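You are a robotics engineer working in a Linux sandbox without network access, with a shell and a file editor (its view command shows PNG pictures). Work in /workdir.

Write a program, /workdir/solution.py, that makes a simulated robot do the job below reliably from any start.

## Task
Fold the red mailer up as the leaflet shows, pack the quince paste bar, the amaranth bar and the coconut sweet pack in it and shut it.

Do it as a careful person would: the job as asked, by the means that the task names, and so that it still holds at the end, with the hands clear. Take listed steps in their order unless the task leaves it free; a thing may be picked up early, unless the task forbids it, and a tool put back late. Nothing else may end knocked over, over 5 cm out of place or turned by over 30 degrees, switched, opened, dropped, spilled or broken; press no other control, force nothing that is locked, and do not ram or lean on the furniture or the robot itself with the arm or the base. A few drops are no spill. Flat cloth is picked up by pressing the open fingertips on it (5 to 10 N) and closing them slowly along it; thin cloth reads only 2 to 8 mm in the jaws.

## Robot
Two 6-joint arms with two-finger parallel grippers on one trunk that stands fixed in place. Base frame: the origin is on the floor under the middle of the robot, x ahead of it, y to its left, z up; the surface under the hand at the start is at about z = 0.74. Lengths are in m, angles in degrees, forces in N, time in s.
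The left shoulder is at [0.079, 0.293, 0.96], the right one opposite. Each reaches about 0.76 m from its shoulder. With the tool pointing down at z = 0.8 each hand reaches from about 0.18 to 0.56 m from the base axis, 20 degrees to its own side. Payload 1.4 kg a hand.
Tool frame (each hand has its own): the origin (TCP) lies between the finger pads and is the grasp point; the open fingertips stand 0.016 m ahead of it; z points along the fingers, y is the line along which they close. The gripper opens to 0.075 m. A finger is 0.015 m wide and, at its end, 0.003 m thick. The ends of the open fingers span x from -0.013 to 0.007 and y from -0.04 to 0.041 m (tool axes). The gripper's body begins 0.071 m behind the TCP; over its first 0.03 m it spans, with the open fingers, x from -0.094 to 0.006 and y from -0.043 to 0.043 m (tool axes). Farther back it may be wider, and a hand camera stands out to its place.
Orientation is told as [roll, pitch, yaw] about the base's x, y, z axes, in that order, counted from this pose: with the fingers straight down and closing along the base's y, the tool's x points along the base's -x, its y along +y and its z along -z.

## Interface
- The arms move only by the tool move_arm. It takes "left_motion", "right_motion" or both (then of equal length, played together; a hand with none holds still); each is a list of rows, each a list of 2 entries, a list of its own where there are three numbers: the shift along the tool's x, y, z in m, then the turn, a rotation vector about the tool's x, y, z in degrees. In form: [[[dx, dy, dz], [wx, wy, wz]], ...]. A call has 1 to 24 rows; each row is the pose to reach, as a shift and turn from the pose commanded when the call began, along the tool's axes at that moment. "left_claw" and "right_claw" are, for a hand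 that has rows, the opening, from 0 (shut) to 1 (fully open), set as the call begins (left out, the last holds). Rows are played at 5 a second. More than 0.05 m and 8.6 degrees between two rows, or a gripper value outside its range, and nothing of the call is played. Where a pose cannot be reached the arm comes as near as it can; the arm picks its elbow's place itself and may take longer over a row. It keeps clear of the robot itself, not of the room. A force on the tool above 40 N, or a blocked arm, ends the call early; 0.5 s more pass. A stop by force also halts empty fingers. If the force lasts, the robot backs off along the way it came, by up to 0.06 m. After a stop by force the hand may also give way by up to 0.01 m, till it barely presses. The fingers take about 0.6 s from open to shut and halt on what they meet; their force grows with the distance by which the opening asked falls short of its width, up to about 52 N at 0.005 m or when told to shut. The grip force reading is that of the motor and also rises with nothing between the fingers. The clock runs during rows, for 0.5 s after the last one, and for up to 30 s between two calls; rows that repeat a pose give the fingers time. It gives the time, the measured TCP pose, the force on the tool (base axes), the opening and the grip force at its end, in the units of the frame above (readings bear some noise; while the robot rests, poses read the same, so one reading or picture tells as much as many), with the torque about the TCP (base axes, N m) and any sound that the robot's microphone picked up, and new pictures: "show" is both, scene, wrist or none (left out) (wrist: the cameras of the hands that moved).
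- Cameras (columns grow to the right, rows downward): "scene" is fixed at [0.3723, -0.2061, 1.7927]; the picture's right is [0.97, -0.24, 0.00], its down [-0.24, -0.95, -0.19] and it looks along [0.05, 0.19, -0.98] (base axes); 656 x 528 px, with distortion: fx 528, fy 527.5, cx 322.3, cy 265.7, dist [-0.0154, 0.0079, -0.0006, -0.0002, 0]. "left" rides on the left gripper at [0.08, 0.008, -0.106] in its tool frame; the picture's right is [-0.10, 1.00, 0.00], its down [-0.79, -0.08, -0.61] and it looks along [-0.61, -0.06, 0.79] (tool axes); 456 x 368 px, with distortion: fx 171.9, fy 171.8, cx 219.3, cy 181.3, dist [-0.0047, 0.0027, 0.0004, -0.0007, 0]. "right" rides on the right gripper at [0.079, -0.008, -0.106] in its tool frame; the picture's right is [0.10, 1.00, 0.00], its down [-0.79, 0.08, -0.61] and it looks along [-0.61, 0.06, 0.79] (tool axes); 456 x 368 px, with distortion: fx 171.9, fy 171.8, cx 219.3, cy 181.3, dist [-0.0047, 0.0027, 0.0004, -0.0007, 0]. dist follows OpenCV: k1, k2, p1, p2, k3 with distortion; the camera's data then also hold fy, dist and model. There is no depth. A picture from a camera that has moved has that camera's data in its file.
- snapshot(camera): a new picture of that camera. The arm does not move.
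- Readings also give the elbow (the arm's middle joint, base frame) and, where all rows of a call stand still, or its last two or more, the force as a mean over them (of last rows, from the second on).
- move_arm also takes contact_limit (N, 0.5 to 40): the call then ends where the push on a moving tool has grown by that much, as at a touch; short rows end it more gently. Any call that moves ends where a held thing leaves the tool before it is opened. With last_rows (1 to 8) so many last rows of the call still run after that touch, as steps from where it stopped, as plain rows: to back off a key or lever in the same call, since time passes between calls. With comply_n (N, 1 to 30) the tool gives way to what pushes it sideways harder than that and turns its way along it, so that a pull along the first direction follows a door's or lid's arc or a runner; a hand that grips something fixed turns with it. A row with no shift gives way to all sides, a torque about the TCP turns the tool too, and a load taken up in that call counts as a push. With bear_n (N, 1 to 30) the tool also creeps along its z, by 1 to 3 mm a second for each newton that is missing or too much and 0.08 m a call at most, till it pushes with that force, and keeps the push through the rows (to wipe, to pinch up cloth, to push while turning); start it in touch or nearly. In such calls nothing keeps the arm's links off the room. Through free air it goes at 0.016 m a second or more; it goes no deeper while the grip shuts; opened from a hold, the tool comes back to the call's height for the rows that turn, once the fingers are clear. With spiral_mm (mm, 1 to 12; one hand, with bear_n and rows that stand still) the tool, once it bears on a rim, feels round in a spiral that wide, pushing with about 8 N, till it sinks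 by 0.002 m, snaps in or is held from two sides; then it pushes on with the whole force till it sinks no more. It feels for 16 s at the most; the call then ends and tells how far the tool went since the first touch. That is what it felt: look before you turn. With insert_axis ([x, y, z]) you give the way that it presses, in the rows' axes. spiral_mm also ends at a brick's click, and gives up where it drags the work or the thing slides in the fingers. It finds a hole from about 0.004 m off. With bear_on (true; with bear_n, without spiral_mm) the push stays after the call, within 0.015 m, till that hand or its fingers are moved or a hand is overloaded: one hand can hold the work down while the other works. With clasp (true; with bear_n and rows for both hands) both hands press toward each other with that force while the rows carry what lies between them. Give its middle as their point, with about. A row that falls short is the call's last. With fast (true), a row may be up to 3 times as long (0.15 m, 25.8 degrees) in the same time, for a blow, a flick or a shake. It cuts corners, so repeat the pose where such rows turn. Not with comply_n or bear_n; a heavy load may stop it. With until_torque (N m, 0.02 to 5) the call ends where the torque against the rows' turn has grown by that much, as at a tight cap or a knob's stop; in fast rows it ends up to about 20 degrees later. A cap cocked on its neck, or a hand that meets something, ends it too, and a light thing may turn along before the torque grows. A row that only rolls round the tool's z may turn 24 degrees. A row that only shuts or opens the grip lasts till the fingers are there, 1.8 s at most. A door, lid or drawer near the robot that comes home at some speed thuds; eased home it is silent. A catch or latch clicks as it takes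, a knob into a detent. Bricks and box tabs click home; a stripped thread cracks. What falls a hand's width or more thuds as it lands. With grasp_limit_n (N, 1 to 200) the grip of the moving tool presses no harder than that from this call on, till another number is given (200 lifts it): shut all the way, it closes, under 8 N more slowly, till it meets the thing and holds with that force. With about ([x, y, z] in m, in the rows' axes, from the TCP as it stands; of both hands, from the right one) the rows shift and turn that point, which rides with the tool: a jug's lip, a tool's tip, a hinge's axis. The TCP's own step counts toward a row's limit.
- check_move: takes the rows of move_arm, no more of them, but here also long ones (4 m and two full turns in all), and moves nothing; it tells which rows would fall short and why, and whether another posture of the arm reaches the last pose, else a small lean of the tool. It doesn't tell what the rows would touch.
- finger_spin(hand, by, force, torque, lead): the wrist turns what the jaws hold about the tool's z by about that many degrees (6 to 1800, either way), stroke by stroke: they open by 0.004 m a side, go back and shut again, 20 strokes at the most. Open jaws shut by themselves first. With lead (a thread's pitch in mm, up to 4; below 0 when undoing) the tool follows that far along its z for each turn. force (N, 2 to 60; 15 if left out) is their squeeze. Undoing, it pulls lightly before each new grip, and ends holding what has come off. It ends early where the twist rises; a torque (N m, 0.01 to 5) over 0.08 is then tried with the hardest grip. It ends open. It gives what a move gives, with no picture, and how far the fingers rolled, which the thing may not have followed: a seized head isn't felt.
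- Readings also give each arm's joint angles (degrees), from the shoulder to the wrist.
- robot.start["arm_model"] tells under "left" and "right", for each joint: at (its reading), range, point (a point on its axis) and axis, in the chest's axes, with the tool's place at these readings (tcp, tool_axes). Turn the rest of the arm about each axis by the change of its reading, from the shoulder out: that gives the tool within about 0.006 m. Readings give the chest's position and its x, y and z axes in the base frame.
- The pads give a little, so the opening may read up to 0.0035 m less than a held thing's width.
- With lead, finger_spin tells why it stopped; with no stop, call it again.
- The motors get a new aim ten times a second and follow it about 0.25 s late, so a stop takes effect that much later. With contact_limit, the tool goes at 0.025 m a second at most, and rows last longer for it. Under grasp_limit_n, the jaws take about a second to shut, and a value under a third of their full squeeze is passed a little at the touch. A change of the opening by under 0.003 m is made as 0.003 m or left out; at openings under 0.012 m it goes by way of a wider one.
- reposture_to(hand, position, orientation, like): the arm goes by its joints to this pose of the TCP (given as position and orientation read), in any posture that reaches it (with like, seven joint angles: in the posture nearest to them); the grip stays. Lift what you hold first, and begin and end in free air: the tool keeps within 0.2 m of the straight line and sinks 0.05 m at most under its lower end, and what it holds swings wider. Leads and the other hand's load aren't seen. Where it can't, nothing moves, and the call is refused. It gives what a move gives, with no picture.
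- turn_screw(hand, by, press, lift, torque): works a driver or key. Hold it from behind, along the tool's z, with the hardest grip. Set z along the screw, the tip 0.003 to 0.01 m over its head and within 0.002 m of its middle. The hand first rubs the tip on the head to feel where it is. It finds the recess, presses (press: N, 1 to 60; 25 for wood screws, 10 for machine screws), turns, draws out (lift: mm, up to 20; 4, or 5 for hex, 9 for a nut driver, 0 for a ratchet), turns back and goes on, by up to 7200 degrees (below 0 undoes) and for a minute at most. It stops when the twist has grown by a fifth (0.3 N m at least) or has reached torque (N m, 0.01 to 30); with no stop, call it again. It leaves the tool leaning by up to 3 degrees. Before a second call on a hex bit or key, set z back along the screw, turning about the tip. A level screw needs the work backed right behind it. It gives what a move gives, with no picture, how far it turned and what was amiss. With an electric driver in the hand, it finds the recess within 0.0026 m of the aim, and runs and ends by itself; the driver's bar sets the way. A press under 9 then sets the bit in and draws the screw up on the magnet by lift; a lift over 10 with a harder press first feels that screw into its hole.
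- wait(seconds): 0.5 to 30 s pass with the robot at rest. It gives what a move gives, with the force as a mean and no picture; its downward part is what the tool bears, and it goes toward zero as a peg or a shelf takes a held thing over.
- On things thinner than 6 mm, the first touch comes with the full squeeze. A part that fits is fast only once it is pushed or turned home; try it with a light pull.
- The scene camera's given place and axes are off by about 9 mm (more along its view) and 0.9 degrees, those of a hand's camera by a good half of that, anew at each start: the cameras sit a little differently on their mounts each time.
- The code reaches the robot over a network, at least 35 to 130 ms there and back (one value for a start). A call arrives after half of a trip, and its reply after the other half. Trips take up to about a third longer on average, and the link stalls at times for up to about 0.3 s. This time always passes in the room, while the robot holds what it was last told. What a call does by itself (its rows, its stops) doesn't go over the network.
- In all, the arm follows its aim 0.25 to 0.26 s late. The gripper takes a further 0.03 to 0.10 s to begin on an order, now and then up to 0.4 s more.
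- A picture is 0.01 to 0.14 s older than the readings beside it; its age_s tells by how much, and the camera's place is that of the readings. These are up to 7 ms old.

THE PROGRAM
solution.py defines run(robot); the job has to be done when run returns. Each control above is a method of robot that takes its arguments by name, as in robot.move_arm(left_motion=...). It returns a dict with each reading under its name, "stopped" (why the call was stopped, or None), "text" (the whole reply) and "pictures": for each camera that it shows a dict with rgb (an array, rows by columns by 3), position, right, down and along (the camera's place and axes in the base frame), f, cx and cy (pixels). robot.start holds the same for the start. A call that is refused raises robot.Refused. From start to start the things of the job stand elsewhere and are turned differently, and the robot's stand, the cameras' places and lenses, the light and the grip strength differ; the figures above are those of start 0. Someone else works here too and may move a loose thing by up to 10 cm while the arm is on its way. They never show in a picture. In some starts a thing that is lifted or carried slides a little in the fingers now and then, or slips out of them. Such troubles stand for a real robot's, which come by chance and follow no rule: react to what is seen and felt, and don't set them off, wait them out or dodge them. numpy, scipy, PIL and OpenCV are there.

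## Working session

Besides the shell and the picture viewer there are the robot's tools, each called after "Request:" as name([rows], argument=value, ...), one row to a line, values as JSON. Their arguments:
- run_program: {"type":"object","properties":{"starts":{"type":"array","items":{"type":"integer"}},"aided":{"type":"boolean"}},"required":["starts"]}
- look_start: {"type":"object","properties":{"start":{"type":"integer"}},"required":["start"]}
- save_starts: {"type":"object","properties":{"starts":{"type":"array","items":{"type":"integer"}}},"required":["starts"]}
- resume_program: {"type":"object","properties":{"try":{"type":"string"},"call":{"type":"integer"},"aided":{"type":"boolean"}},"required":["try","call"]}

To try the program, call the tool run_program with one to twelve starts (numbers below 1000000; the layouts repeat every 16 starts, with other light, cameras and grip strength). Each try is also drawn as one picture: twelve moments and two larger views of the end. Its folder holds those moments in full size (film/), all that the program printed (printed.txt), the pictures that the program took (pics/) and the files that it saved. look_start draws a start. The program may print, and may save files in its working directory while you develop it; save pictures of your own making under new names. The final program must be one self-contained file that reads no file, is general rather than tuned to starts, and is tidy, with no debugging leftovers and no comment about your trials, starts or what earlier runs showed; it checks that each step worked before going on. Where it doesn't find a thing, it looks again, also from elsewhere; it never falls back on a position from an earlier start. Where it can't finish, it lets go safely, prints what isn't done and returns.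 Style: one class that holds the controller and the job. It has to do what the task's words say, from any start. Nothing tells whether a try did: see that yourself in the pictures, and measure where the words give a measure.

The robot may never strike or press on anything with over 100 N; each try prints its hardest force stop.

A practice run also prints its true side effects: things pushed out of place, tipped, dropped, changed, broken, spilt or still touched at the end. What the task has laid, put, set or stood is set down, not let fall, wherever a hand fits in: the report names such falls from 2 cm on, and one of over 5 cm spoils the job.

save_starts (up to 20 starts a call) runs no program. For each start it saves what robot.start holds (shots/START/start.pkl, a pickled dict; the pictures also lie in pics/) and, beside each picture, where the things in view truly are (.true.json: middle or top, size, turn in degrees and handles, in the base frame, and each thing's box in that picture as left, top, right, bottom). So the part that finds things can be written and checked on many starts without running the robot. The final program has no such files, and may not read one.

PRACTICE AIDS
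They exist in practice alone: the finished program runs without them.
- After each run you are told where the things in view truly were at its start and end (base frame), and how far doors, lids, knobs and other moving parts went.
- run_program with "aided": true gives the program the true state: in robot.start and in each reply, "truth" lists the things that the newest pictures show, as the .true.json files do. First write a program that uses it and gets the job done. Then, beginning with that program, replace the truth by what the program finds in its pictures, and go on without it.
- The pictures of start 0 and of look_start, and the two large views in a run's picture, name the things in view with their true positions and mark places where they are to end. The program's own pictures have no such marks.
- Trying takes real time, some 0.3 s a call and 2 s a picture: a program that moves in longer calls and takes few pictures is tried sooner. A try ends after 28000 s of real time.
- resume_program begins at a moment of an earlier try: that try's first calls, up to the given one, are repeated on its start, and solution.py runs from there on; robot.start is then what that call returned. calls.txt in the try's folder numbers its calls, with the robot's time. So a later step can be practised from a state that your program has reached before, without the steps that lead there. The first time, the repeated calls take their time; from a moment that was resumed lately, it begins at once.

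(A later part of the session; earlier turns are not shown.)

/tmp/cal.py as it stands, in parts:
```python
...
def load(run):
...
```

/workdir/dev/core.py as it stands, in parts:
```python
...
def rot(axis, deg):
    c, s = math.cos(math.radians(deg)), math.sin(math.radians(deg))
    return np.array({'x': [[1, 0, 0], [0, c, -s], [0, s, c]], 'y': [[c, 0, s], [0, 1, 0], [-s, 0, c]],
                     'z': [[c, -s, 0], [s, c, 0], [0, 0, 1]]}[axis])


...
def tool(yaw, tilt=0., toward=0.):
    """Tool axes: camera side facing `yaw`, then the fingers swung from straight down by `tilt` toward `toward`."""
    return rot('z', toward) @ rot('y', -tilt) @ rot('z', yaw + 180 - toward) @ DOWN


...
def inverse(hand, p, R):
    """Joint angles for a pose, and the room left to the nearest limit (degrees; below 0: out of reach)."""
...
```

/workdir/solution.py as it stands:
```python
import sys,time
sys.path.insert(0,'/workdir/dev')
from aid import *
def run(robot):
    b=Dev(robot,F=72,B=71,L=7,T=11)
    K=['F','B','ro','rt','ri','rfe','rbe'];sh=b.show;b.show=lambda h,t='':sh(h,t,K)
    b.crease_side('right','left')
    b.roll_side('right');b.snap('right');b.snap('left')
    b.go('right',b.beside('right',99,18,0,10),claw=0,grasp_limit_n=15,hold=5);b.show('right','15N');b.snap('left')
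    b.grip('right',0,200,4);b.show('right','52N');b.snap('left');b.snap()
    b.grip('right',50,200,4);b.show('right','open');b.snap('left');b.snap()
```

```bash
cd /workdir; cat dev/sight.py; cat dev/geo.py; ls runs/041_start12 runs/041_start12/pics; cat runs/041_start12/printed.txt
```

```text
from core import *
from scipy.optimize import least_squares

CARD = 3.


def both_sides(half):
    return half + [(-u, v) for u, v in half[::-1] if u]


def make_panels():
    """The blank, in mm: u to the right, v toward the lid. name: (parent, point on the crease, its axis, outline)."""
    panels = {
        'base': (None, None, None, both_sides([(98.2, -59), (98.2, 59)])),
        'front': ('base', (0, -59), (-1, 0), both_sides([(0, -107.5), (5, -108.7), (9, -112), (10.3, -117), (94.8, -117), (94.8, -59)])),
        'back': ('base', (0, 59), (1, 0), both_sides([(94.8, 59), (94.8, 116.9)])),
        'lid': ('back', (0, 116.9), (1, 0), both_sides([(87, 116.9), (87, 231.6)])),
        'tuck': ('lid', (0, 231.6), (1, 0), both_sides([(83, 231.6), (83, 264), (77, 277), (63.5, 284)]))}
    ear = [(94.8, 62.5), (146, 62.5), (150, 67), (150, 99.5), (125, 113.5), (94.8, 115.3)]
    for hand, s in SIDE.items():
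        for name, parent, outline in (
                ('front ear', 'front', [(u, -v) for u, v in ear[:1] + ear[:0:-1]]),
                ('back ear', 'back', ear),
                ('outer', 'base', [(98.2, -60.5), (156.3, -60.5), (156.3, 60.5), (98.2, 60.5)]),
                ('top', hand + ' outer', [(156.3, -57), (163, -57), (163, 57), (156.3, 57)]),
                ('inner', hand + ' top', [(163, -56.7), (219.5, -53.5), (219.5, 53.5), (163, 56.7)]),
                ('wing', 'lid', [(87, 120), (97, 121), (110, 129.8), (122.3, 144.2), (132, 158.7), (136.3, 172), (136.3, 208), (87, 225)])):
            panels[f'{hand} {name}'] = (parent, (s * outline[0][0], 0), (0, -s), [(s * u, v) for u, v in outline][::s])
    return panels


PANELS = make_panels()
NAMES = list(PANELS)


def panel_frames(angles, box):
    """Where each panel's flat coordinates (u, v, 0 in the middle of the card) lie in the table frame."""
    frames = {'base': (box[0], box[1] + box[0] @ UP * CARD / 2)}
    for name, (parent, point, axis, _) in list(PANELS.items())[1:]:
        R, c, (Rp, tp) = spin(angles.get(name, 0.) * np.array([*axis, 0.])), np.array([*point, 0.]), frames[parent]
        frames[name] = (Rp @ R, tp + Rp @ (c - R @ c))
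    return frames


def survey_blank():
    """A map of the panels (two cells a mm), points along their edges, and which creases carry which panel."""
    chart, rims = np.full((840, 920), -1, np.int8), []
    for k, (_, _, _, outline) in enumerate(PANELS.values()):
        O = np.array(outline, float)
        chart[cv2.fillPoly(np.zeros(chart.shape, np.uint8), [np.int32((O + (230, 125)) * 2)], 1) > 0] = k
        for a, b in zip(O, np.roll(O, -1, 0)):
            length = np.linalg.norm(b - a)
            n, along = max(1, int(length / 6)), (b - a) / length
            rims += [(k, *(a + along * (1.5 + (i + .5) / n * (length - 3))), 0, *along, 0) for i in range(n) if length > 7]
    rims = np.array(rims)
    beyond = np.int32((rims[:, 1:3] + rims[:, [5, 4]] * (1, -1) + (230, 125)) * 2)
    carries = np.eye(len(NAMES), dtype=bool)
    for k, name in enumerate(NAMES[1:], 1):
        carries[:, k] |= carries[:, NAMES.index(PANELS[name][0])]
    return chart, rims[:, 0].astype(int), rims[:, 1:4], rims[:, 4:], chart[beyond[:, 1], beyond[:, 0]] < 0, carries


CHART, RIM_PANEL, RIM_POINT, RIM_ALONG, RIM_CUT, CARRIES = survey_blank()


def project(view, points):
    X = (points - view['t']) @ view['R']
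    z = np.maximum(X[..., 2], 5.)
    x, y = X[..., 0] / z, X[..., 1] / z
    k1, k2, p1, p2, _ = view['dist']
    r2 = np.minimum(x * x + y * y, 4)
    gain = 1 + k1 * r2 + k2 * r2 * r2
    return np.stack([view['f'] * (x * gain + 2 * p1 * x * y + p2 * (r2 + 2 * x * x)) + view['cx'],
                     view['fy'] * (y * gain + p1 * (r2 + 2 * y * y) + 2 * p2 * x * y) + view['cy']], -1)


def sample(image, pixels):
    pixels = np.clip(pixels, -99, 9999).astype(np.float32)
    return cv2.remap(image, pixels[..., 0], pixels[..., 1], cv2.INTER_LINEAR)


def is_card(rgb):
    r, g, b = np.moveaxis(rgb, -1, 0)
    return (g < .5 * r) & (g - b < .2 * (r - b)) & (r > 25)


def is_wood(rgb):
    r, g, b = np.moveaxis(rgb, -1, 0)
    return (g > .57 * r) & (g < .88 * r) & (g - b > .16 * r) & (b > .22 * r) & (r > 25)


def unit(vectors):
    return vectors / (np.linalg.norm(vectors, axis=-1, keepdims=True) + 1e-9)


def make_view(picture, R, t):
    image = cv2.GaussianBlur(picture['rgb'].astype(np.float32), (0, 0), .6)
    view = {'f': picture['f'], 'fy': picture['fy'], 'cx': picture['cx'] - .5, 'cy': picture['cy'] - .5, 'dist': picture['dist']}
    return dict(view, image=image, R=R, t=t, vote=is_card(image).astype(np.float32) - is_wood(image))


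def told_pose(picture):
    U, _, V = np.linalg.svd(np.array([picture['right'], picture['down'], picture['along']]).T)
    return U @ V, np.array(picture['position']) * 1000 - TABLE * UP


def first_hit(frames, eye, points):
    """The first panel on the sight line through each point (-1: none), and how far along it lies (1: at the point)."""
    which, depth = np.full(len(points), -1), np.full(len(points), np.inf)
    for k, (R, t) in enumerate(frames.values()):
        o, d = (eye - t) @ R, (points - eye) @ R
        s = -o[2] / (d[:, 2] + 1e-9)
        cell = np.clip((o[:2] + d[:, :2] * s[:, None] + (230, 125)) * 2, 0, (919, 839)).astype(int)
        hit = (CHART[cell[:, 1], cell[:, 0]] == k) & (s > 0) & (s < depth)
        which[hit], depth[hit] = k, s[hit]
    return which, depth


def match_edges(view, frames, reach):
    """Seeks the mailer's edges within `reach` pixels of where the model has them.
    Gives the points, their panels, the directions searched and the offsets found (nan: no such edge there)."""
    Rs, ts = (np.array(x)[RIM_PANEL] for x in zip(*frames.values()))
    P, along = np.einsum('nij,nj->ni', Rs, RIM_POINT) + ts, np.einsum('nij,nj->ni', Rs, RIM_ALONG)
    ray = P - view['t']
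    far = np.linalg.norm(ray, axis=1)
    out = unit(np.cross(ray, along))
    out *= np.sign((out * np.cross(along, Rs[:, :, 2])).sum(1))[:, None]
    rim = P + Rs[:, :, 2] * np.sign((out * Rs[:, :, 2]).sum(1))[:, None] * CARD / 2
    aside = out * (1 + 2.5 * far / view['f'])[:, None]
    inner, inner_depth = first_hit(frames, view['t'], P - aside)
    outer, outer_depth = first_hit(frames, view['t'], rim + aside)
    seen = (inner >= 0) & ((1 - inner_depth) * far < 6) & (ray @ view['R'][:, 2] > .45 * far) & (far > 60)
    skyline = outer < 0
    seen &= skyline | (RIM_CUT & (inner == RIM_PANEL) & ((outer_depth - 1) * far > 12))
    P, along, out, skyline, panel = np.where(skyline[:, None], rim, P)[seen], along[seen], out[seen], skyline[seen], RIM_PANEL[seen]
    if not len(P):
        return P, panel, P[:, :2], P[:, 0], skyline
    at = project(view, P)
    normal = unit(project(view, P + along) - at)[:, ::-1] * (1, -1)
    normal *= np.sign((normal * (project(view, P + out) - at)).sum(1))[:, None]
    steps = np.arange(-reach - 3, reach + 3.1, .5)
    rgb = sample(view['image'], at[:, None] + normal[:, None] * steps[:, None])
    card, wood, i = is_card(rgb), is_wood(rgb), np.arange(6, len(steps) - 6)
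    tint = rgb[..., 1] - .53 * rgb[..., 0]
    crossing = (tint[:, i] < 0) & (tint[:, i + 1] >= 0) & card[:, i - 5] & wood[:, i + 4] & wood[:, i + 6]
    change = np.abs(np.diff(np.log(rgb[..., :2] + 8), axis=1)).sum(2)
    change = cv2.GaussianBlur(change, (9, 1), 2)
    ridge = (change[:, i] > .035) & (change[:, i] >= change[:, i - 1]) & (change[:, i] > change[:, i + 1]) & card[:, i - 6] & card[:, i + 6]
    offsets = steps[i] + np.where(skyline[:, None], .3 + .5 * tint[:, i] / (tint[:, i] - tint[:, i + 1] - 1e-6), .25)
    cost = np.where(np.where(skyline[:, None], crossing, ridge), np.abs(offsets), np.inf)
    best = cost.argmin(1)
    offset = np.where(np.isfinite(cost.min(1)), offsets[np.arange(len(P)), best], np.nan)
    clear = (card | wood)[:, len(steps) // 2 + np.array([-6, 6])].all(1) | np.isfinite(offset)
    return P[clear], panel[clear], normal[clear], offset[clear], skyline[clear]


def pixel_rates(view, P, normal):
    """How the points' pictures move along the normals, per mm of their own movement."""
    at = project(view, P)
    return np.stack([((project(view, P + d * .1) - at) * normal).sum(1) * 10 for d in np.eye(3)], 1)


def twist_rates(rates, P, centre):
    return np.hstack([rates, np.radians(np.cross(P - centre, rates))])


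def fit_model(views, angles, box, box_slack, angle_slack, view_slack, reaches=(12, 9, 6, 4, 3, 2.5, 2.5)):
    """Fits the box's pose, the creases named in angle_slack and the cameras' poses to the pictures.
    A slack is how far (mm, degrees) a figure is likely to be off. The views are moved in place."""
    angles, creases = dict(angles), list(angle_slack)
    slack = np.maximum(np.concatenate([box_slack, [angle_slack[c] for c in creases], *view_slack]), 1e-3)
    total, first_view = np.zeros(len(slack)), 6 + len(creases)
    for reach in reaches:
        frames = panel_frames(angles, box)
        H, g, found = np.diag(slack ** -2.), -total / slack ** 2, []
        for n, view in enumerate(views):
            P, panel, normal, offset, skyline = match_edges(view, frames, reach)
            found.append(np.c_[panel, np.abs(offset) < 1.5])
            good = np.isfinite(offset)
            P, panel, offset, rates = P[good], panel[good], offset[good], pixel_rates(view, P[good], normal[good])
            J = np.zeros((len(P), len(slack)))
            J[:, :6] = twist_rates(rates, P, box[1])
            J[:, first_view + 6 * n:first_view + 6 * n + 6] = -twist_rates(rates, P, view['t'])
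            for k, name in enumerate(creases, 6):
                (R, t), (_, point, axis, _) = frames[name], PANELS[name]
                J[:, k] = CARRIES[NAMES.index(name), panel] * (twist_rates(rates, P, R @ [*point, 0] + t)[:, 3:] @ R @ [*axis, 0])
            weight = np.where(skyline[good], 1., .3) / (1 + (offset / max(.7, reach / 4)) ** 2)
            H += J.T @ (J * weight[:, None])
            g += J.T @ (weight * offset)
        step = np.linalg.solve(H, g)
        total += step
        box = (spin(step[3:6]) @ box[0], box[1] + step[:3])
        for name, change in zip(creases, step[6:]):
            angles[name] = angles.get(name, 0.) + change
        for view, change in zip(views, step[first_view:].reshape(-1, 6)):
            view['R'], view['t'] = spin(change[3:]) @ view['R'], view['t'] + change[:3]
    return {'angles': angles, 'box': box, 'found': np.vstack(found), 'spread': np.linalg.inv(H)}


def silhouette(view, frames, scale=.5):
    mask = np.zeros(np.int32(np.array(view['vote'].shape) * scale), np.uint8)
    for name, (R, t) in frames.items():
        corners = np.array(PANELS[name][3]) @ R.T[:2] + t
        if ((corners - view['t']) @ view['R'][:, 2]).min() > 10:
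            cv2.fillPoly(mask, [np.int32(np.clip((project(view, corners) + .5) * scale - .5, -3e3, 3e3) * 16)], 1, shift=4)
    return mask


def overlap(view, frames):
    """Card pixels less table pixels within the model's outline."""
    mask = silhouette(view, frames)
    if 'small' not in view:
        view['small'] = cv2.resize(view['vote'], mask.shape[::-1], interpolation=cv2.INTER_AREA)
    return view['small'][mask > 0].sum()


def top_view(view, image, height=0., cell=4.):
    """The picture laid on a level plane: rows along x from 0, columns along y from -700."""
    x, y = np.meshgrid(np.arange(0, 900, cell), np.arange(-700, 700, cell), indexing='ij')
    points = np.stack([x, y, np.full(x.shape, height)], -1)
    return sample(image, np.where(((points - view['t']) @ view['R'][:, 2] > 5)[..., None], project(view, points), -99))


def find_blank(views):
    """The flat blank's pose, by laying its outline on the pictures every way; and the share of it that is seen."""
    votes, best = np.clip(sum(top_view(v, v['vote']) for v in views), -1, 1), (-np.inf,)
    votes = np.pad(votes, 75)
    for yaw in range(0, 360, 4):
        stamp = np.zeros((151, 151), np.uint8)
        for _, _, _, outline in PANELS.values():
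            cv2.fillPoly(stamp, [np.int32((np.array(outline) @ rot('z', yaw)[:2, :2].T / 4 + 75)[:, ::-1] * 16)], 1, shift=4)
        stamp = 2. * stamp - cv2.dilate(stamp, np.ones((9, 9)))
        _, score, _, (j, i) = cv2.minMaxLoc(cv2.matchTemplate(votes, np.float32(stamp), cv2.TM_CCORR))
        if score > best[0]:
            best = score, (rot('z', yaw), np.array([4. * i, 4. * j - 700, 0])), score / np.abs(stamp).sum()
    return best[1:]


def aim_view(view, frames):
    """Turns a camera, whose direction may be some degrees off, till the model covers the card in its picture."""
    for step in (6, 3, 3, 1.5):
        turns = [view['R'] @ spin(step * (np.array(k) - (2, 2, 1))) for k in np.ndindex(5, 5, 3)]
        overlap(view, frames)
        view['R'] = max(turns, key=lambda R: overlap(dict(view, R=R), frames))
"""Articulated mailer + gripper models, clearance and a painter's viewer (box frame, mm)."""
import numpy as np,cv2
from k2 import *
def _sym(h): return h+[(-u,v) for u,v in h[::-1] if u]
# name: (parent, point on hinge, axis, outline)
PAN={'base':(None,None,None,_sym([(98.2,-59),(98.2,59)])),
 'F':('base',(0,-59),(-1,0),_sym([(0,-107.5),(5,-108.7),(9,-112),(10.3,-117),(96,-117),(96,-59)])),
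 'B':('base',(0,59),(1,0),_sym([(96,59),(96,116.9)])),
 'L':('B',(0,116.9),(1,0),_sym([(88.3,116.9),(88.3,231.6)])),
 'T':('L',(0,231.6),(1,0),_sym([(83.5,231.6),(83.5,264.5),(82,272),(77.6,278.6),(71,283),(63.5,284.5)]))}
for k,s in (('r',1),('l',-1)):
    m=lambda P:[(s*u,v) for u,v in P][::s]
    ear=[(94.8,62.5),(146,62.5),(150,67),(150,99.5),(125,113.5),(94.8,115.3)]
    PAN[k+'fe']=('F',(s*94.8,0),(0,-s),m([(u,-v) for u,v in ear][::-1]))
    PAN[k+'be']=('B',(s*94.8,0),(0,-s),m(ear))
    PAN[k+'o']=('base',(s*98.2,0),(0,-s),m([(98.2,-60.5),(156.3,-60.5),(156.3,60.5),(98.2,60.5)]))
    PAN[k+'t']=(k+'o',(s*156.3,0),(0,-s),m([(156.3,-57),(163,-57),(163,57),(156.3,57)]))
    PAN[k+'i']=(k+'t',(s*163,0),(0,-s),m([(163,-56.7),(219.5,-53.5),(219.5,53.5),(163,56.7)]))
    PAN[k+'w']=('L',(s*87,0),(0,-s),m([(87,120),(97,122),(110,131),(122,145),(132,159),(137,172),(137,208),(87,225)]))
def frames(A):
    T={'base':(np.eye(3),np.zeros(3))}
    for n,(par,pt,ax,_) in PAN.items():
        if par:
            R=cv2.Rodrigues(np.radians(A.get(n,0.))*np.array([*ax,0.]))[0];c=np.array([*pt,1.5]);Rp,tp=T[par]
            T[n]=(Rp@R,tp+Rp@(c-R@c))
    return T
def pt(A,n,u,v,z=1.5):
    R,t=frames(A)[n];return R@[u,v,z]+t
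def hand_pts(h,op):
    """surface points in the tool frame, origin at the fingertips' middle; op: opening in mm"""
    P=[];L=[]
    for s in (1,-1):
        for d in np.r_[0:30:3,30:88:6]:
            th=np.interp(d,[0,25,45,68,87],[3,7,16,28,28]);x0=max(-94,np.interp(d,[0,69],[-6,-94]))
            for x in np.linspace(x0,7,max(2,int((7-x0)/6))):
                for y in (op/2,min(op/2+th,max(48,op/2+3))): P.append((x,s*y,-d));L.append('fin%+d'%s)
    for d in (87,100,117,140):
        for x in np.linspace(-94,6,11):
            for y in np.linspace(-48,48,11):
                if d==87 or abs(y)>47 or x<-93 or x>5: P.append((x,y,-d));L.append('body')
    for d in range(150,230,15):
        for a in np.arange(0,6.28,.4): P.append((-44+35*np.cos(a),35*np.sin(a),-d));L.append('wrist')
    c=np.array([80,8 if h=='left' else -8,-122.])
    for d in np.array(np.meshgrid(*[[-13,0,13]]*3)).reshape(3,-1).T: P.append(c+d);L.append('cam')
    for k in np.linspace(0,1,9): P.append(c*k+(1-k)*np.array([0,0,-140]));L.append('cam')
    return np.array(P,float),np.array(L)
def clear(A,h,p,R,op,other=None):
    """least distance of the hand from each panel and the table"""
    P,L=hand_pts(h,op);W=P@R.T+p;out={}
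    i=W[:,2].argmin();out['table']=(W[i,2],L[i])
    for n,(Rn,tn) in frames(A).items():
        Q=(W-tn)@Rn;O=np.array(PAN[n][3],float);a=O;b=np.roll(O,-1,0);e=b-a
        w=Q[:,None,:2]-a;t=np.clip((w*e).sum(2)/(e*e).sum(1),0,1);d=np.linalg.norm(w-t[...,None]*e,axis=2).min(1)
        ins=(((a[:,1]>Q[:,1:2])!=(b[:,1]>Q[:,1:2]))&(w[...,0]<e[:,0]*w[...,1]/(e[:,1]+1e-9))).sum(1)%2==1
        D=np.hypot(np.where(ins,0,d),Q[:,2]-1.5)-1.5;i=D.argmin();out[n]=(D[i],L[i])
    if other is not None:
        P2,L2=hand_pts(other[0],other[3]);W2=P2@other[2].T+other[1]
        from scipy.spatial import cKDTree
        d,j=cKDTree(W2).query(W);i=d.argmin();out['hand']=(d[i],L[i]+'/'+L2[j[i]])
    return out
def near(A,h,p,R,op,other=None,lim=12):
    return ' '.join(f"{k}:{d:.0f}({l})" for k,(d,l) in clear(A,h,np.array(p,float),R,op,other).items() if d<(lim if k!='hand' else 60))
def hand_faces(h,op):
    from scipy.spatial import ConvexHull
    P,L=hand_pts(h,op);F=[]
    for l in ('fin+1','fin-1','body','wrist','cam'):
        Q=P[L==l]
        if l=='cam': Q=Q[:27]
        F+=[Q[s] for s in ConvexHull(Q,qhull_options='Qt').simplices]
    return F
def view(A,hands,az=-60,el=25,size=(420,340),sc=.85,c=(0,20,90),box=None,txt=''):
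    """orthographic z-buffered view; hands: (h,p,R,op)"""
    d=-(Rz(az)@Ry(-el)@[1,0,0]);r=Rz(az)@[0,1,0];dn=np.cross(d,r);M=np.array([r,dn,d])
    im=np.full((size[1],size[0],3),235,np.uint8);zb=np.full(im.shape[:2],1e9);yy,xx=np.mgrid[:size[1],:size[0]]
    def draw(W,col,edge):
        X=(W-c)@M.T*sc+[size[0]/2,size[1]/2,0];n=sum(np.cross(X[i]-X[0],X[i+1]-X[0]) for i in range(1,len(X)-1));n=n/(np.linalg.norm(n)+1e-9)
        m=np.zeros(im.shape[:2],np.uint8);q=[(X[:,:2]*16).astype(np.int32)];cv2.fillPoly(m,q,1,shift=4)
        if edge: cv2.polylines(m,q,True,2,1,shift=4)
        z=np.clip(X[0,2]-(n[0]*(xx-X[0,0])+n[1]*(yy-X[0,1]))/(n[2] if abs(n[2])>1e-3 else 1e-3),X[:,2].min(),X[:,2].max());k=(m>0)&(z<zb)
        im[k]=np.array(col)*(.55+.45*abs(n@[.3,.5,.81]));im[k&(m==2)]=0;zb[k]=z[k]
    draw(np.array([[-300,-170,-.5],[300,-170,-.5],[300,330,-.5],[-300,330,-.5]]),(170,210,235),1)
    Rb,tb=box or (np.eye(3),np.zeros(3))
    for n,(R,t) in frames(A).items():
        O=np.array(PAN[n][3],float);draw((np.c_[O,O[:,0]*0+1.5]@R.T+t)@Rb.T+tb,(70,70,240),1)
    for h,p,R,op in hands:
        for f in hand_faces(h,op): draw(f@R.T+p,(150,200,120) if h=='left' else (220,160,120),0)
    cv2.putText(im,txt,(4,14),0,.45,(0,0,0),1)
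    return im
def sheet(ims,fn,cols=3):
    ims=ims+[ims[0]*0]*(-len(ims)%cols)
    cv2.imwrite(fn,np.vstack([np.hstack(ims[i:i+cols]) for i in range(0,len(ims),cols)]))
runs/041_start12:
calls.txt
film
film.png
log.pkl
pics
printed.txt
solution.py
views.png

runs/041_start12/pics:
151_scene.json
151_scene.png
169_right.json
169_right.png
170_left.json
170_left.png
172_left.json
172_left.png
174_left.json
174_left.png
175_scene.json
175_scene.png
177_left.json
177_left.png
178_scene.json
178_scene.png
#5 pinch l(-53,-58,39) e(2,1,4) F(-1,-2,2) o3 B=70 F=89 rbe=74 rfe=76 ri=0 ro=-0 rt=0 |1,2,1 r-0,-0,-1
#6 lift l(-54,-59,62) e(1,0,2) F(-0,1,-1) o3 B=70 F=78 rbe=74 rfe=76 ri=0 ro=0 rt=0 |-0,-1,12 r-11,0,-1
#7 under r(197,-36,17) e(2,-0,-3) F(1,3,-2) o30 B=70 F=78 rbe=74 rfe=76 ri=0 ro=0 rt=0 |-0,-1,12 r-11,0,-1
#9 up r(92,-9,114) e(3,1,-3) F(1,1,-3) o30 B=70 F=88 rbe=88 rfe=89 ri=6 ro=85 rt=7 |-1,9,0 r-0,-0,1
#10 over r(39,-5,81) e(1,5,3) F(3,-1,4) o30 B=70 F=88 rbe=99 rfe=90 ri=38 ro=90 rt=51 |-1,9,0 r0,-0,0
#11 off r(161,-8,91) e(2,2,-2) F(-1,-2,1) o30 B=70 F=88 rbe=74 rfe=83 ri=15 ro=41 rt=24 |-1,9,0 r0,-0,0
#13 backed r(92,-7,83) e(3,3,-1) F(3,-1,3) o75 B=70 F=88 rbe=93 rfe=90 ri=15 ro=90 rt=24 |-1,9,0 r0,-0,0
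#14 rolled r(72,-3,49) e(-1,7,1) F(2,-2,3) o52 B=69 F=88 rbe=94 rfe=90 ri=79 ro=90 rt=33 |-2,9,0 r0,0,1
#15 down r(79,-3,43) e(-0,7,8) F(2,-5,25) o40 B=69 F=88 rbe=92 rfe=91 ri=98 ro=90 rt=24 |-2,9,0 r0,0,1
    > stopped in row 2 (right hand): the force on the tool passed its limit at 53 N (the readings are from after the stop); the commanded pose is now the measured one
#16 down r(81,-1,44) e(0,0,0) F(6,-7,17) o34 B=70 F=88 rbe=90 rfe=90 ri=109 ro=90 rt=17 |-2,10,0 r-0,0,1
    > stopped in row 2 (right hand): the force on the tool passed its limit at 50 N (the readings are from after the stop); the commanded pose is now the measured one
#19 15N r(80,-1,45) e(0,0,0) F(4,-6,13) o35 B=70 F=88 rbe=91 rfe=90 ri=106 ro=90 rt=18 |-2,10,1 r0,0,1
#21 52N r(81,-1,45) e(1,-0,-0) F(5,-5,14) o31 B=71 F=88 rbe=90 rfe=90 ri=111 ro=90 rt=18 |-2,10,0 r0,0,1
#24 open r(79,1,43) e(-1,1,-2) F(1,-1,6) o50 B=71 F=88 rbe=89 rfe=89 ri=96 ro=89 rt=27 |-2,10,0 r0,0,1
```

View /workdir/runs/041_start12/views.png

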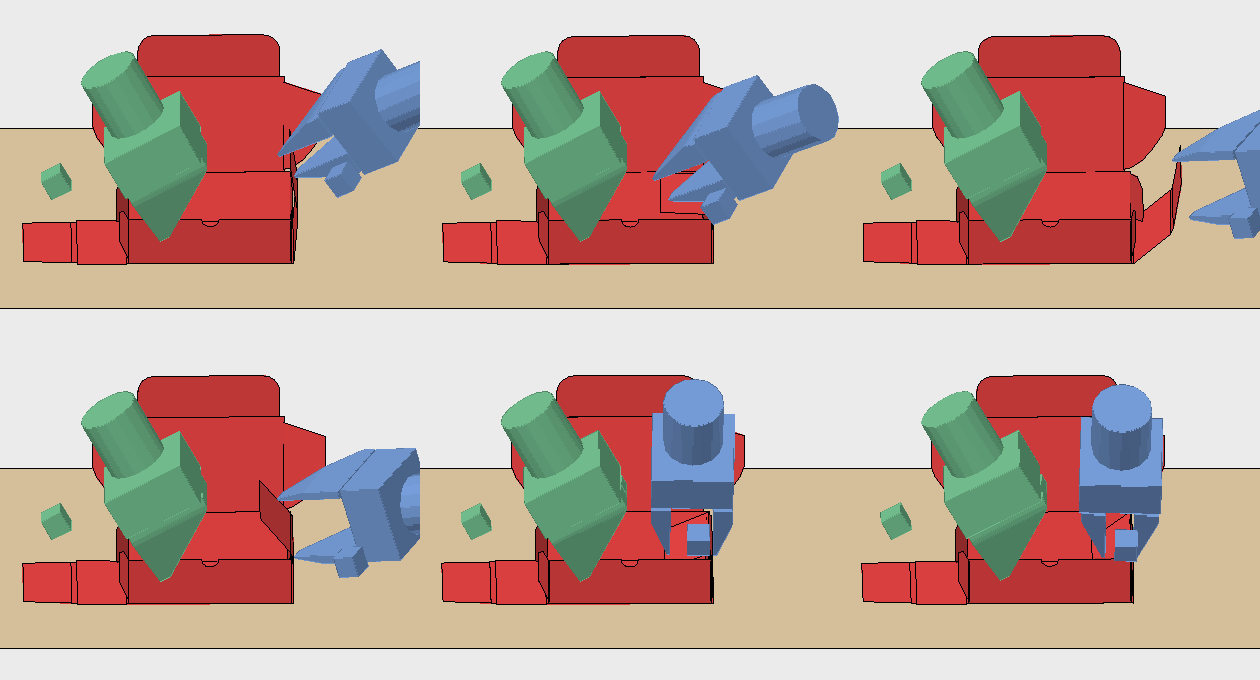

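```bash
cd /workdir/runs/041_start12/pics; python3 -c "
import cv2,numpy as np
ims=[cv2.resize(cv2.imread(f),None,fx=1.5,fy=1.5,interpolation=cv2.INTER_CUBIC) for f in ['169_right.png','170_left.png','174_left.png','177_left.png']]
cv2.imwrite('/tmp/a.png',np.vstack([np.hstack(ims[:2]),np.hstack(ims[2:])]))"; ls ../film
```

```text
00_142s.png
01_150s.png
02_159s.png
03_168s.png
04_177s.png
05_188s.png
06_190s.png
07_202s.png
08_213s.png
09_218s.png
10_220s.png
11_220s.png
```

View /tmp/a.png

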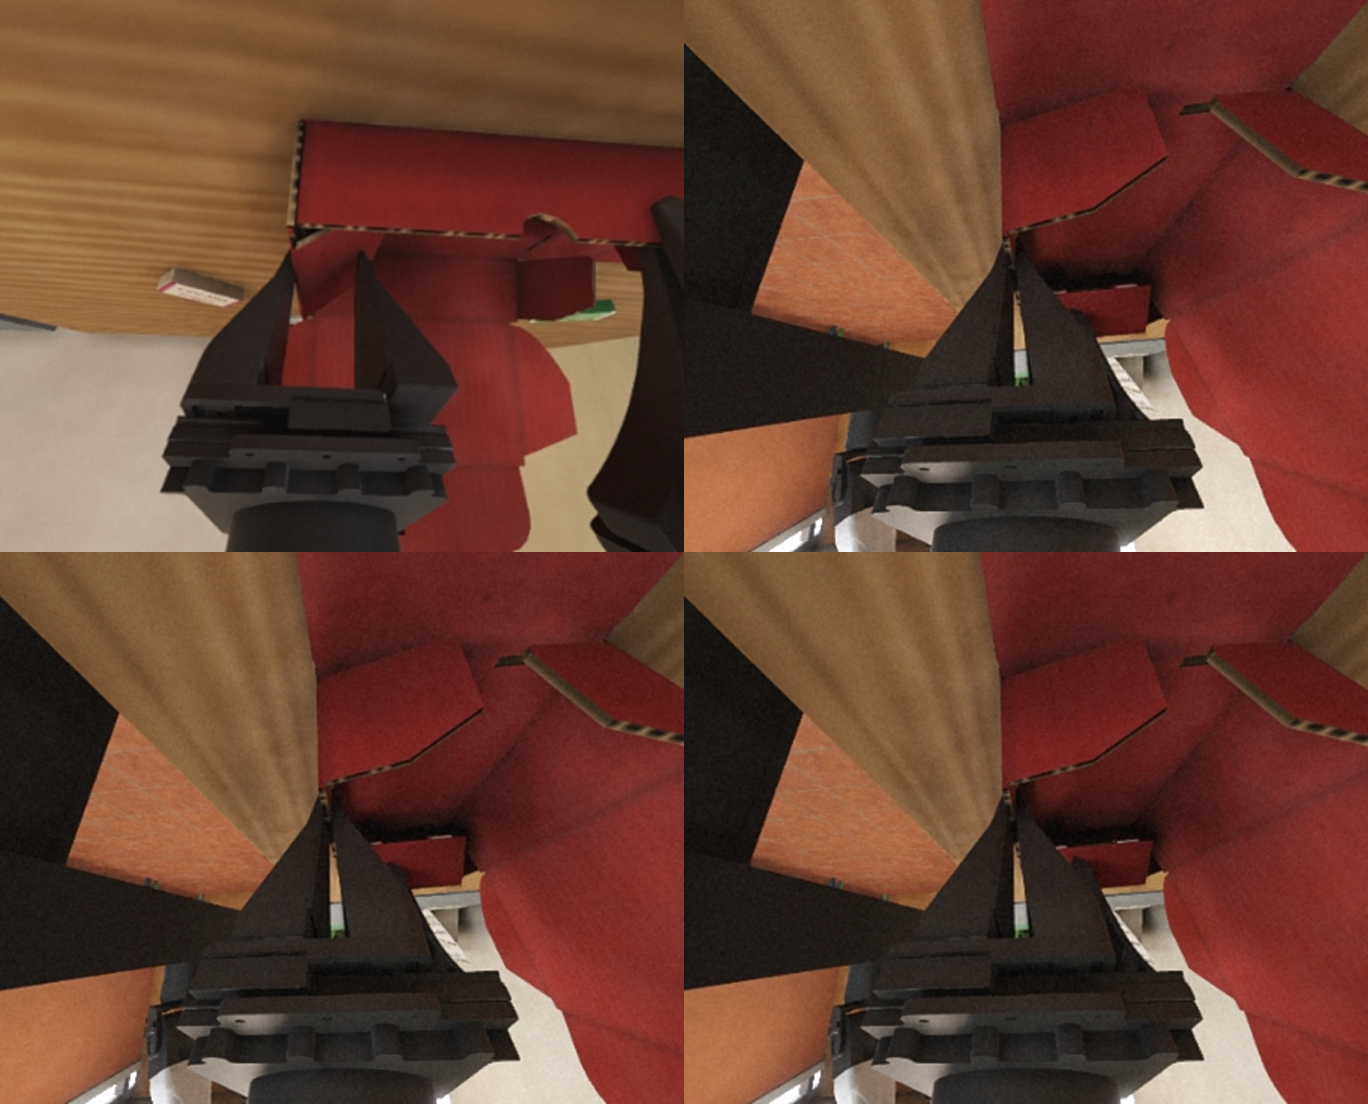

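View /workdir/runs/041_start12/film.png

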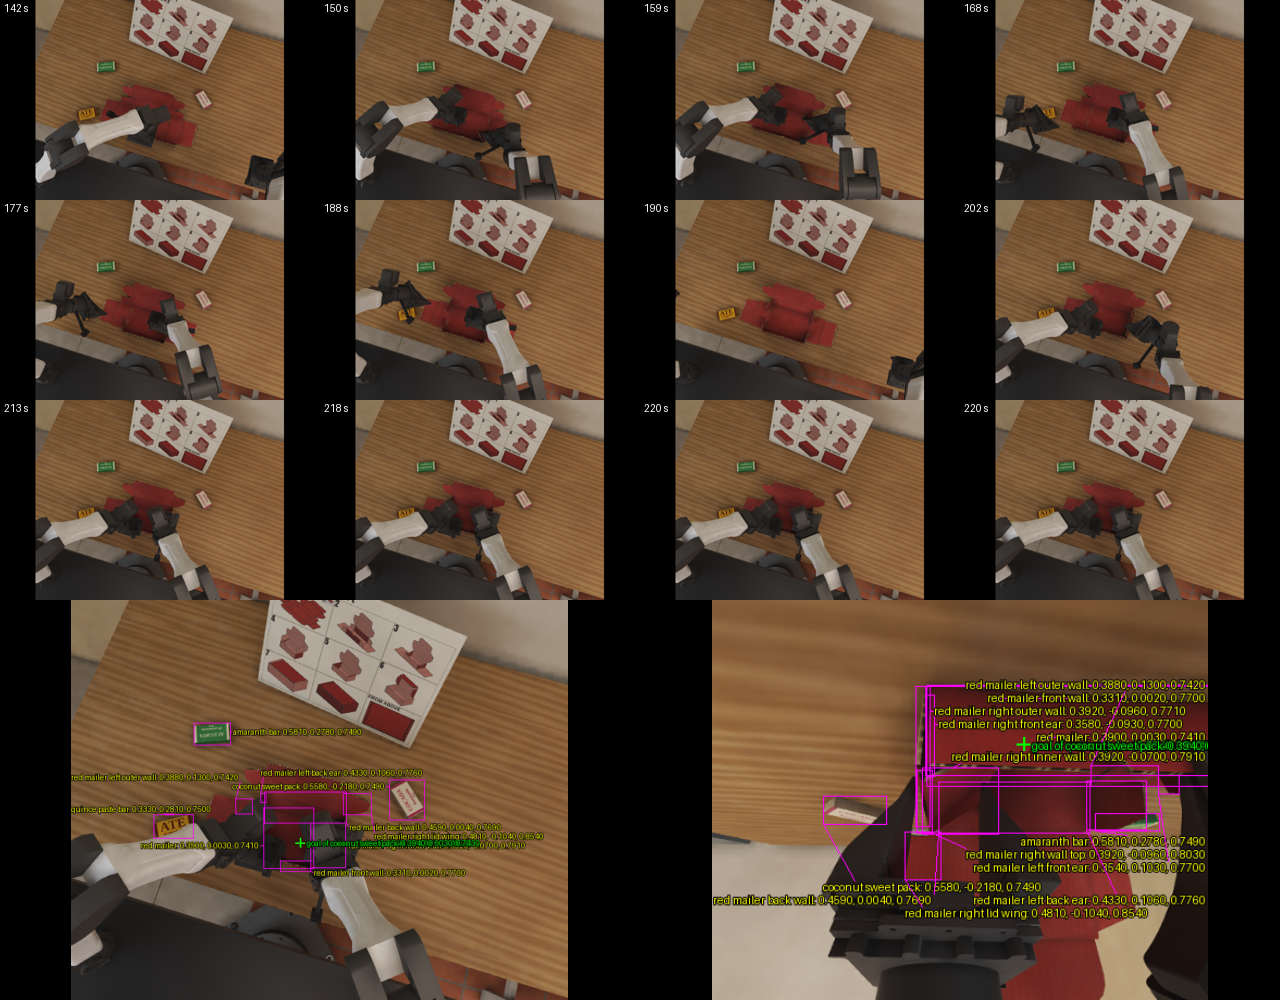

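```bash
cd /workdir/runs; grep -H -E "[ ](F|B)=1[3-9][0-9]" */printed.txt | cut -c1-230 | head -70
```

```text
030_start12/printed.txt:#6 top l(-2,-87,149) e(-2,-0,2) F(-5,2,2) o75 B=131 F=10 L=9 T=12 |0,-3,0 r-0,0,-0
030_start12/printed.txt:#6  r(-2,-24,1) e(-2,6,17) F(-0,-2,10) o0 B=131 F=10 L=9 T=12 |0,-3,0 r-0,0,-0
031_start12/printed.txt:#7 top l(0,-86,145) e(0,0,-2) F(-4,3,1) o75 B=134 F=10 L=7 T=11 |0,-0,0 r-0,0,-0
031_start12/printed.txt:#11 top l(-0,-100,129) e(-0,2,1) F(-2,3,3) o75 B=137 F=10 L=14 T=11 lbe=-5 |-0,-0,0 r-0,0,0
033_start12/printed.txt:#4 top l(-1,-92,142) e(-1,0,2) F(-4,2,1) o75 B=133 F=10 L=10 T=12 |0,-5,0 r-0,0,-1
033_start12/printed.txt:#11  r(-13,-25,35) e(-3,-13,-5) F(-2,-10,5) o24 B=60 F=137 L=2 T=12 lfe=-3 rfe=-3 |-1,-2,0 r0,-0,-1
033_start12/printed.txt:#13 deep r(-14,-12,29) e(-4,-10,4) F(1,-17,20) o24 B=60 F=149 L=2 T=12 lfe=-33 rfe=-33 |-2,1,0 r0,0,-2
033_start12/printed.txt:#15 deeper r(-12,-11,28) e(0,0,0) F(2,-2,5) o24 B=60 F=152 L=2 T=12 lfe=-52 rfe=-52 |-2,2,0 r0,-0,-2
037_start12/printed.txt:#13 top r(-30,-21,37) e(-2,-8,-3) F(-1,-7,5) o24 F=137 T=9 lfe=-4 rfe=-4 |-0,0,0 r0,-0,0
038_start12/printed.txt:#6 top l(-3,18,42) e(-3,-5,13) F(-1,0,5) o0 B=135 F=10 L=12 T=11 lbe=-2 rbe=-2 |0,0,0 r-0,-0,0
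038_start12/printed.txt:#13 top r(-32,-22,37) e(-4,-8,-3) F(-1,-5,3) o24 B=64 F=134 L=22 T=11 lbe=-1 rbe=-1 |-1,2,0 r-0,0,-1
```

```bash
cd /workdir/shots/12/pics; python3 - <<'E'
import json,glob
f=sorted(glob.glob('*scene.true.json'))[0]
d=json.load(open(f))
print(type(d))
for t in (d if isinstance(d,list) else d.get('things',d)):
    print(json.dumps(t)[:420])
E
```

```text
<class 'dict'>
{"name": "red mailer", "centre": [0.386, 0.015, 0.741], "size": [0.196, 0.118, 0.003], "yaw": -84.0, "tilt": 0, "foot_top_z": [0.74, 0.743], "box": [229, 275, 341, 361]}
{"name": "quince paste bar", "centre": [0.333, 0.281, 0.75], "size": [0.044, 0.085, 0.02], "yaw": -149.0, "tilt": 0, "foot_top_z": [0.74, 0.76], "box": [142, 300, 156, 314]}
{"name": "red mailer inside", "top": [0.39, 0.016, 0.743], "size": [0.152, 0.091], "yaw": -84.0}
{"name": "amaranth bar", "centre": [0.581, 0.278, 0.749], "size": [0.044, 0.085, 0.018], "yaw": 22.0, "tilt": 0, "foot_top_z": [0.74, 0.758], "box": [162, 162, 210, 191]}
{"name": "coconut sweet pack", "centre": [0.531, -0.208, 0.749], "size": [0.044, 0.085, 0.018], "yaw": -17.0, "tilt": 0, "foot_top_z": [0.74, 0.758], "box": [408, 252, 461, 299]}
{"name": "red mailer right front ear", "centre": [0.314, -0.115, 0.741], "handles": [[0.32, -0.135, 0.741]], "moves": "turns", "axis": [-0.99, -0.11, 0.0], "pivot": [0.309, -0.089, 0.741], "now": -0.0, "shut_open": [90.0, 0.0], "box": [332, 362, 368, 395]}
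{"name": "red mailer right outer wall", "centre": [0.401, -0.112, 0.741], "moves": "turns", "axis": [-0.99, -0.11, 0.0], "pivot": [0.397, -0.083, 0.741], "now": -0.0, "shut_open": [90.0, 0.0], "box": [340, 353, 364, 366]}
{"name": "red mailer right wall top", "centre": [0.404, -0.144, 0.741], "moves": "turns", "axis": [-0.99, -0.11, 0.0], "pivot": [0.404, -0.14, 0.741], "now": 0.0, "shut_open": [90.0, 0.0]}
{"name": "red mailer right inner wall", "centre": [0.408, -0.175, 0.741], "handles": [[0.41, -0.196, 0.741]], "moves": "turns", "axis": [-0.99, -0.11, 0.0], "pivot": [0.405, -0.147, 0.741], "now": 0.0, "shut_open": [90.0, 0.0]}
{"name": "red mailer front wall", "centre": [0.299, 0.005, 0.741], "moves": "turns", "axis": [-0.11, 0.99, 0.0], "pivot": [0.328, 0.009, 0.741], "now": 0.0, "shut_open": [90.0, 0.0], "box": [223, 340, 338, 394]}
{"name": "red mailer right back ear", "centre": [0.486, -0.096, 0.741], "handles": [[0.484, -0.117, 0.741]], "moves": "turns", "axis": [-0.99, -0.11, 0.0], "pivot": [0.485, -0.069, 0.741], "now": 0.0, "shut_open": [90.0, 0.0]}
{"name": "red mailer left front ear", "centre": [0.287, 0.126, 0.741], "handles": [[0.289, 0.147, 0.741]], "moves": "turns", "axis": [0.99, 0.11, 0.0], "pivot": [0.288, 0.1, 0.741], "now": -0.0, "shut_open": [90.0, 0.0], "box": [195, 337, 230, 372]}
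{"name": "red mailer left inner wall", "centre": [0.365, 0.206, 0.741], "handles": [[0.363, 0.226, 0.741]], "moves": "turns", "axis": [0.99, 0.11, 0.0], "pivot": [0.368, 0.177, 0.741], "now": 0.0, "shut_open": [90.0, 0.0], "box": [166, 267, 207, 332]}
{"name": "red mailer left wall top", "centre": [0.369, 0.174, 0.741], "moves": "turns", "axis": [0.99, 0.11, 0.0], "pivot": [0.369, 0.17, 0.741], "now": 0.0, "shut_open": [90.0, 0.0], "box": [193, 270, 210, 332]}
{"name": "red mailer left outer wall", "centre": [0.372, 0.142, 0.741], "moves": "turns", "axis": [0.99, 0.11, 0.0], "pivot": [0.376, 0.113, 0.741], "now": -0.0, "shut_open": [90.0, 0.0], "box": [195, 269, 243, 340]}
{"name": "red mailer back wall", "centre": [0.474, 0.025, 0.741], "moves": "turns", "axis": [0.11, -0.99, 0.0], "pivot": [0.445, 0.022, 0.741], "now": -0.0, "shut_open": [90.0, 0.0], "box": [244, 244, 332, 289]}
```

```bash
cd /workdir/runs; cat 033_start12/printed.txt | cut -c1-200; cat 033_start12/solution.py; cat 031_start12/printed.txt | cut -c1-200; cat 038_start12/printed.txt | cut -c1-200
```

```text
#4 top l(-1,-92,142) e(-1,0,2) F(-4,2,1) o75 B=133 F=10 L=10 T=12 |0,-5,0 r-0,0,-1
#6 back l(-201,138,162) e(-1,-1,2) F(3,1,-0) o75 B=61 F=10 L=10 T=12 |0,-5,0 r0,0,-1
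#8 hold l(8,25,2) e(-2,-0,9) F(-1,2,12) o0 B=60 F=10 L=2 T=12 |-0,-5,0 r-0,-0,-0
#9  r(-11,-100,38) e(-1,-4,-4) F(2,-1,-5) o24 B=60 F=23 L=2 T=12 |-0,-4,5 r-4,0,-0
#10  r(-13,-79,48) e(-3,-14,-10) F(3,-7,-4) o25 B=60 F=48 L=2 T=12 ro=1 |-1,-3,4 r-3,0,-1
#11  r(-13,-25,35) e(-3,-13,-5) F(-2,-10,5) o24 B=60 F=137 L=2 T=12 lfe=-3 rfe=-3 |-1,-2,0 r0,-0,-1
#12 rest r(-11,-82,44) e(-1,-2,1) F(-0,-0,1) o24 B=60 F=69 L=2 T=12 lfe=-1 rfe=-1 |-1,-2,0 r0,-0,-1
#13 deep r(-14,-12,29) e(-4,-10,4) F(1,-17,20) o24 B=60 F=149 L=2 T=12 lfe=-33 rfe=-33 |-2,1,0 r0,0,-2
#14 rest r(-10,-82,45) e(0,-2,2) F(0,-0,1) o24 B=60 F=71 L=2 T=12 lfe=-15 rfe=-15 |-2,1,1 r-0,0,-2
    > stopped in row 11 (right hand): the force on the tool passed its limit at 45 N (the readings are from after the stop); the commanded pose is now the measured one
#15 deeper r(-12,-11,28) e(0,0,0) F(2,-2,5) o24 B=60 F=152 L=2 T=12 lfe=-52 rfe=-52 |-2,2,0 r0,-0,-2
#16 rest r(-9,-78,46) e(1,2,3) F(-0,1,2) o24 B=60 F=74 L=2 T=12 lfe=-29 rfe=-29 |-2,1,1 r-1,0,-2
import sys,time
sys.path.insert(0,'/workdir/dev')
from aid import *
def run(robot):
    b=Dev(robot)
    H=tool(180,52,90);V=heading(90)
    L=lambda p,t=55:finger(p,tool(180,t,-90),V,75)
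    b.swing({'right':b.world(P3(0,-30,50),H),'left':b.world(*L([0,300,40]))},{'right':0,'left':75})
    b.move({'right':[b.world(P3(0,-30,z),H) for z in (10,-16)],'left':[b.world(*L([0,300,z])) for z in (12,2)]},step=15,hold=1)
    b.go('left',L([0,258,2]),*[L(arc(r,a)) for r,a in ((192,8),(183,20),(175,35))],*[L(arc(170,a)) for a in (50,65,80,95,110,125,140)],hold=2,step=45);b.show('left','top')
    b.go('left',*[L(arc(170,a)) for a in (125,110,95,80,65,50)],L([-200,160,130]),step=45);b.snap();b.show('left','back');b.relocate()
    K=tool(180,12,-90)
    F=lambda d,z,t=55:finger([-10,-59-d,z],tool(180,t,90),-V,24)
    b.move({'left':[b.world(P3(-200,20,110),K),b.world(P3(10,25,70),K)],'right':[b.world(P3(0,-40,60),H),b.world(*F(71,40))]},claws={'right':24,'left':0},step=45)
    b.frame()
    b.move({'left':[b.world(P3(10,25,z),K) for z in (10,-7)],'right':[b.world(*F(71,z)) for z in (12,2)]},step=15,hold=1)
    b.show('left','hold')
    for P in ([(47,2),(48,14),(44,32)],[(32,46,50),(15,50,45)],[(-5,48,42),(-22,42,42),(-38,32,42)]):
        b.go('right',*[F(*p) for p in P],step=15);b.show('right')
    b.frame()
    b.go('right',F(-10,45,42),F(30,35,42),hold=2);b.show('right','rest')
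    b.go('right',F(-10,45,42),F(-38,32,42),F(-48,18,38),step=15,hold=2);b.show('right','deep')
    b.go('right',F(-10,45,42),F(30,35,42),hold=2);b.show('right','rest')
    b.go('right',F(-10,45,42),F(-38,32,42),F(-48,18,35),F(-55,0,30),step=15,hold=2);b.show('right','deeper')
    b.go('right',F(-10,45,42),F(30,35,42),hold=2);b.show('right','rest')
#3 back l(1,146,161) e(1,-0,0) F(3,-0,-1) o75 B=70 F=10 L=2 T=12 |0,0,0 r-0,0,0
#5 later l(-0,146,161) e(-0,-0,0) F(0,0,1) o75 B=70 F=10 L=2 T=12 |0,0,0 r-0,0,0
#7 top l(0,-86,145) e(0,0,-2) F(-4,3,1) o75 B=134 F=10 L=7 T=11 |0,-0,0 r-0,0,-0
#9 back l(1,147,161) e(1,-0,0) F(0,0,1) o75 B=64 F=10 T=11 |0,0,0 r-0,0,-0
#11 top l(-0,-100,129) e(-0,2,1) F(-2,3,3) o75 B=137 F=10 L=14 T=11 lbe=-5 |-0,-0,0 r-0,0,0
#13 back l(0,146,161) e(0,-1,0) F(-5,-1,-1) o75 B=64 F=10 T=11 lbe=-1 |-0,-0,0 r-0,0,0
#4 mid l(-1,-2,118) e(-1,-1,6) F(-0,1,4) o75 B=115 F=10 L=19 T=11 |-0,0,0 r-0,0,0
#6 top l(-3,18,42) e(-3,-5,13) F(-1,0,5) o0 B=135 F=10 L=12 T=11 lbe=-2 rbe=-2 |0,0,0 r-0,-0,0
box 384,-59 yaw -8.1
B=77 F=10 L=10 T=11 lbe=-1 rbe=-1 |0,0,0 r0,0,-0
    > the left forearm leant on something, up to 8 N
#11 hold l(-0,8,2) e(-0,-2,10) F(-2,2,9) o0 B=65 F=10 L=22 T=11 lbe=-1 rbe=-1 |0,0,0 r-0,0,-0
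    > the left forearm leant on something, up to 8 N
    > the left forearm leant on something, up to 8 N
#13 top r(-32,-22,37) e(-4,-8,-3) F(-1,-5,3) o24 B=64 F=134 L=22 T=11 lbe=-1 rbe=-1 |-1,2,0 r-0,0,-1
    > the left forearm leant on something, up to 8 N
    > the left forearm leant on something, up to 8 N
box 384,-57 yaw -8.9
B=72 F=71 L=10 T=11 lbe=-1 rbe=-1 |0,0,1 r-0,-0,-0
left [-40.  -51.5  38. ] 11 (11, np.float64(22.428872013082085))
#20 pinched l(-42,-52,39) e(-2,-0,1) F(2,-2,0) o3 B=70 F=101 L=10 T=11 lbe=-1 rbe=-1 |-1,3,1 r-0,-0,-0
#21 turned l(-40,-54,37) e(0,-2,-1) F(2,2,-0) o3 B=69 F=101 L=10 T=11 lbe=-1 rbe=-1 |-0,-1,1 r-0,-0,0
box 380,0 yaw -89.8
B=69 F=78 L=10 T=11 lbe=-1 rbe=-1 |0,0,0 r-0,-0,-0
box 380,0 yaw -89.9
    > stopped in row 4 (left hand): the force on the tool passed its limit at 40 N (the readings are from after the stop); the commanded pose is now the measured one
#29 front r(69,-29,31) e(1,1,-0) F(-0,-1,-0) o0 B=68 F=78 L=10 T=11 lbe=-1 rbe=-1 rfe=2 |-23,37,0 r-0,-0,12
#33 back r(68,34,37) e(1,-1,1) F(0,-1,1) o0 B=68 F=78 L=10 T=11 lbe=-1 rbe=-1 rfe=1 |-23,37,0 r-0,-0,12
box 416,24 yaw -77.4
    > stopped in row 5 (left hand): the force on the tool passed its limit at 51 N (the readings are from after the stop); the commanded pose is now the measured one
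#40 front l(-132,-45,25) e(-0,0,-0) F(-1,-2,3) o0 B=68 F=84 L=10 T=11 lbe=-1 lfe=20 rbe=-1 rfe=1 |3,5,0 r-0,0,-2
#44 back l(-67,36,39) e(1,0,3) F(-1,-2,1) o0 B=70 F=78 L=10 T=11 lbe=127 lfe=40 rbe=-1 rfe=1 |5,3,0 r-0,0,-1
box 420,20 yaw -78.5
B=70 F=78 L=8 T=11 lbe=72 lfe=40 rbe=-1 rfe=1 |0,0,1 r-0,0,0
```

```bash
cd /workdir; sed -n 116,132p runs/041_start12/calls.txt | cut -c1-140; cd dev; python3 - <<'E'
from core import *
B=rot('z',-90),np.array([390.,0,0])
for tilt in (30,38,45):
  for dy in (0,-10,10):
    R=B[0]@tool(dy,tilt,dy);p=B[0]@np.array([-85,0,45.])+B[1]
    q,room=inverse('left',p,R);print(tilt,dy,q.round(),round(room))
E
```

```text
116 186.7 s move_arm
117 188.1 s move_arm
118 190.3 s move_arm
119 190.4 s snapshot
120 192.4 s move_arm
121 193.2 s move_arm
122 194.4 s move_arm
123 195.9 s move_arm
124 197.1 s move_arm
125 198.4 s move_arm
126 199.4 s move_arm
127 201.8 s move_arm
128 204.1 s move_arm
129 206.1 s move_arm
130 207.5 s move_arm
131 209.1 s move_arm
132 212.1 s move_arm
30 0 [ 15.  33. 119.  19.  61. 107.] 11
30 -10 [ 14.  37. 111.  29.  60.  95.] 23
30 10 [ 16.  29. 127.   9.  63. 120.] -2
38 0 [ 12.  36. 121.  14.  53. 105.] 13
38 -10 [ 11.  41. 111.  27.  52.  92.] 26
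38 10 [ 13.  32. 130.   1.  56. 119.] -1
45 0 [ 10.  39. 122.   9.  46. 104.] 14
45 -10 [  9.  44. 110.  26.  45.  89.] 29
45 10 [ 11.  35. 132.  -7.  49. 119.] -1
```

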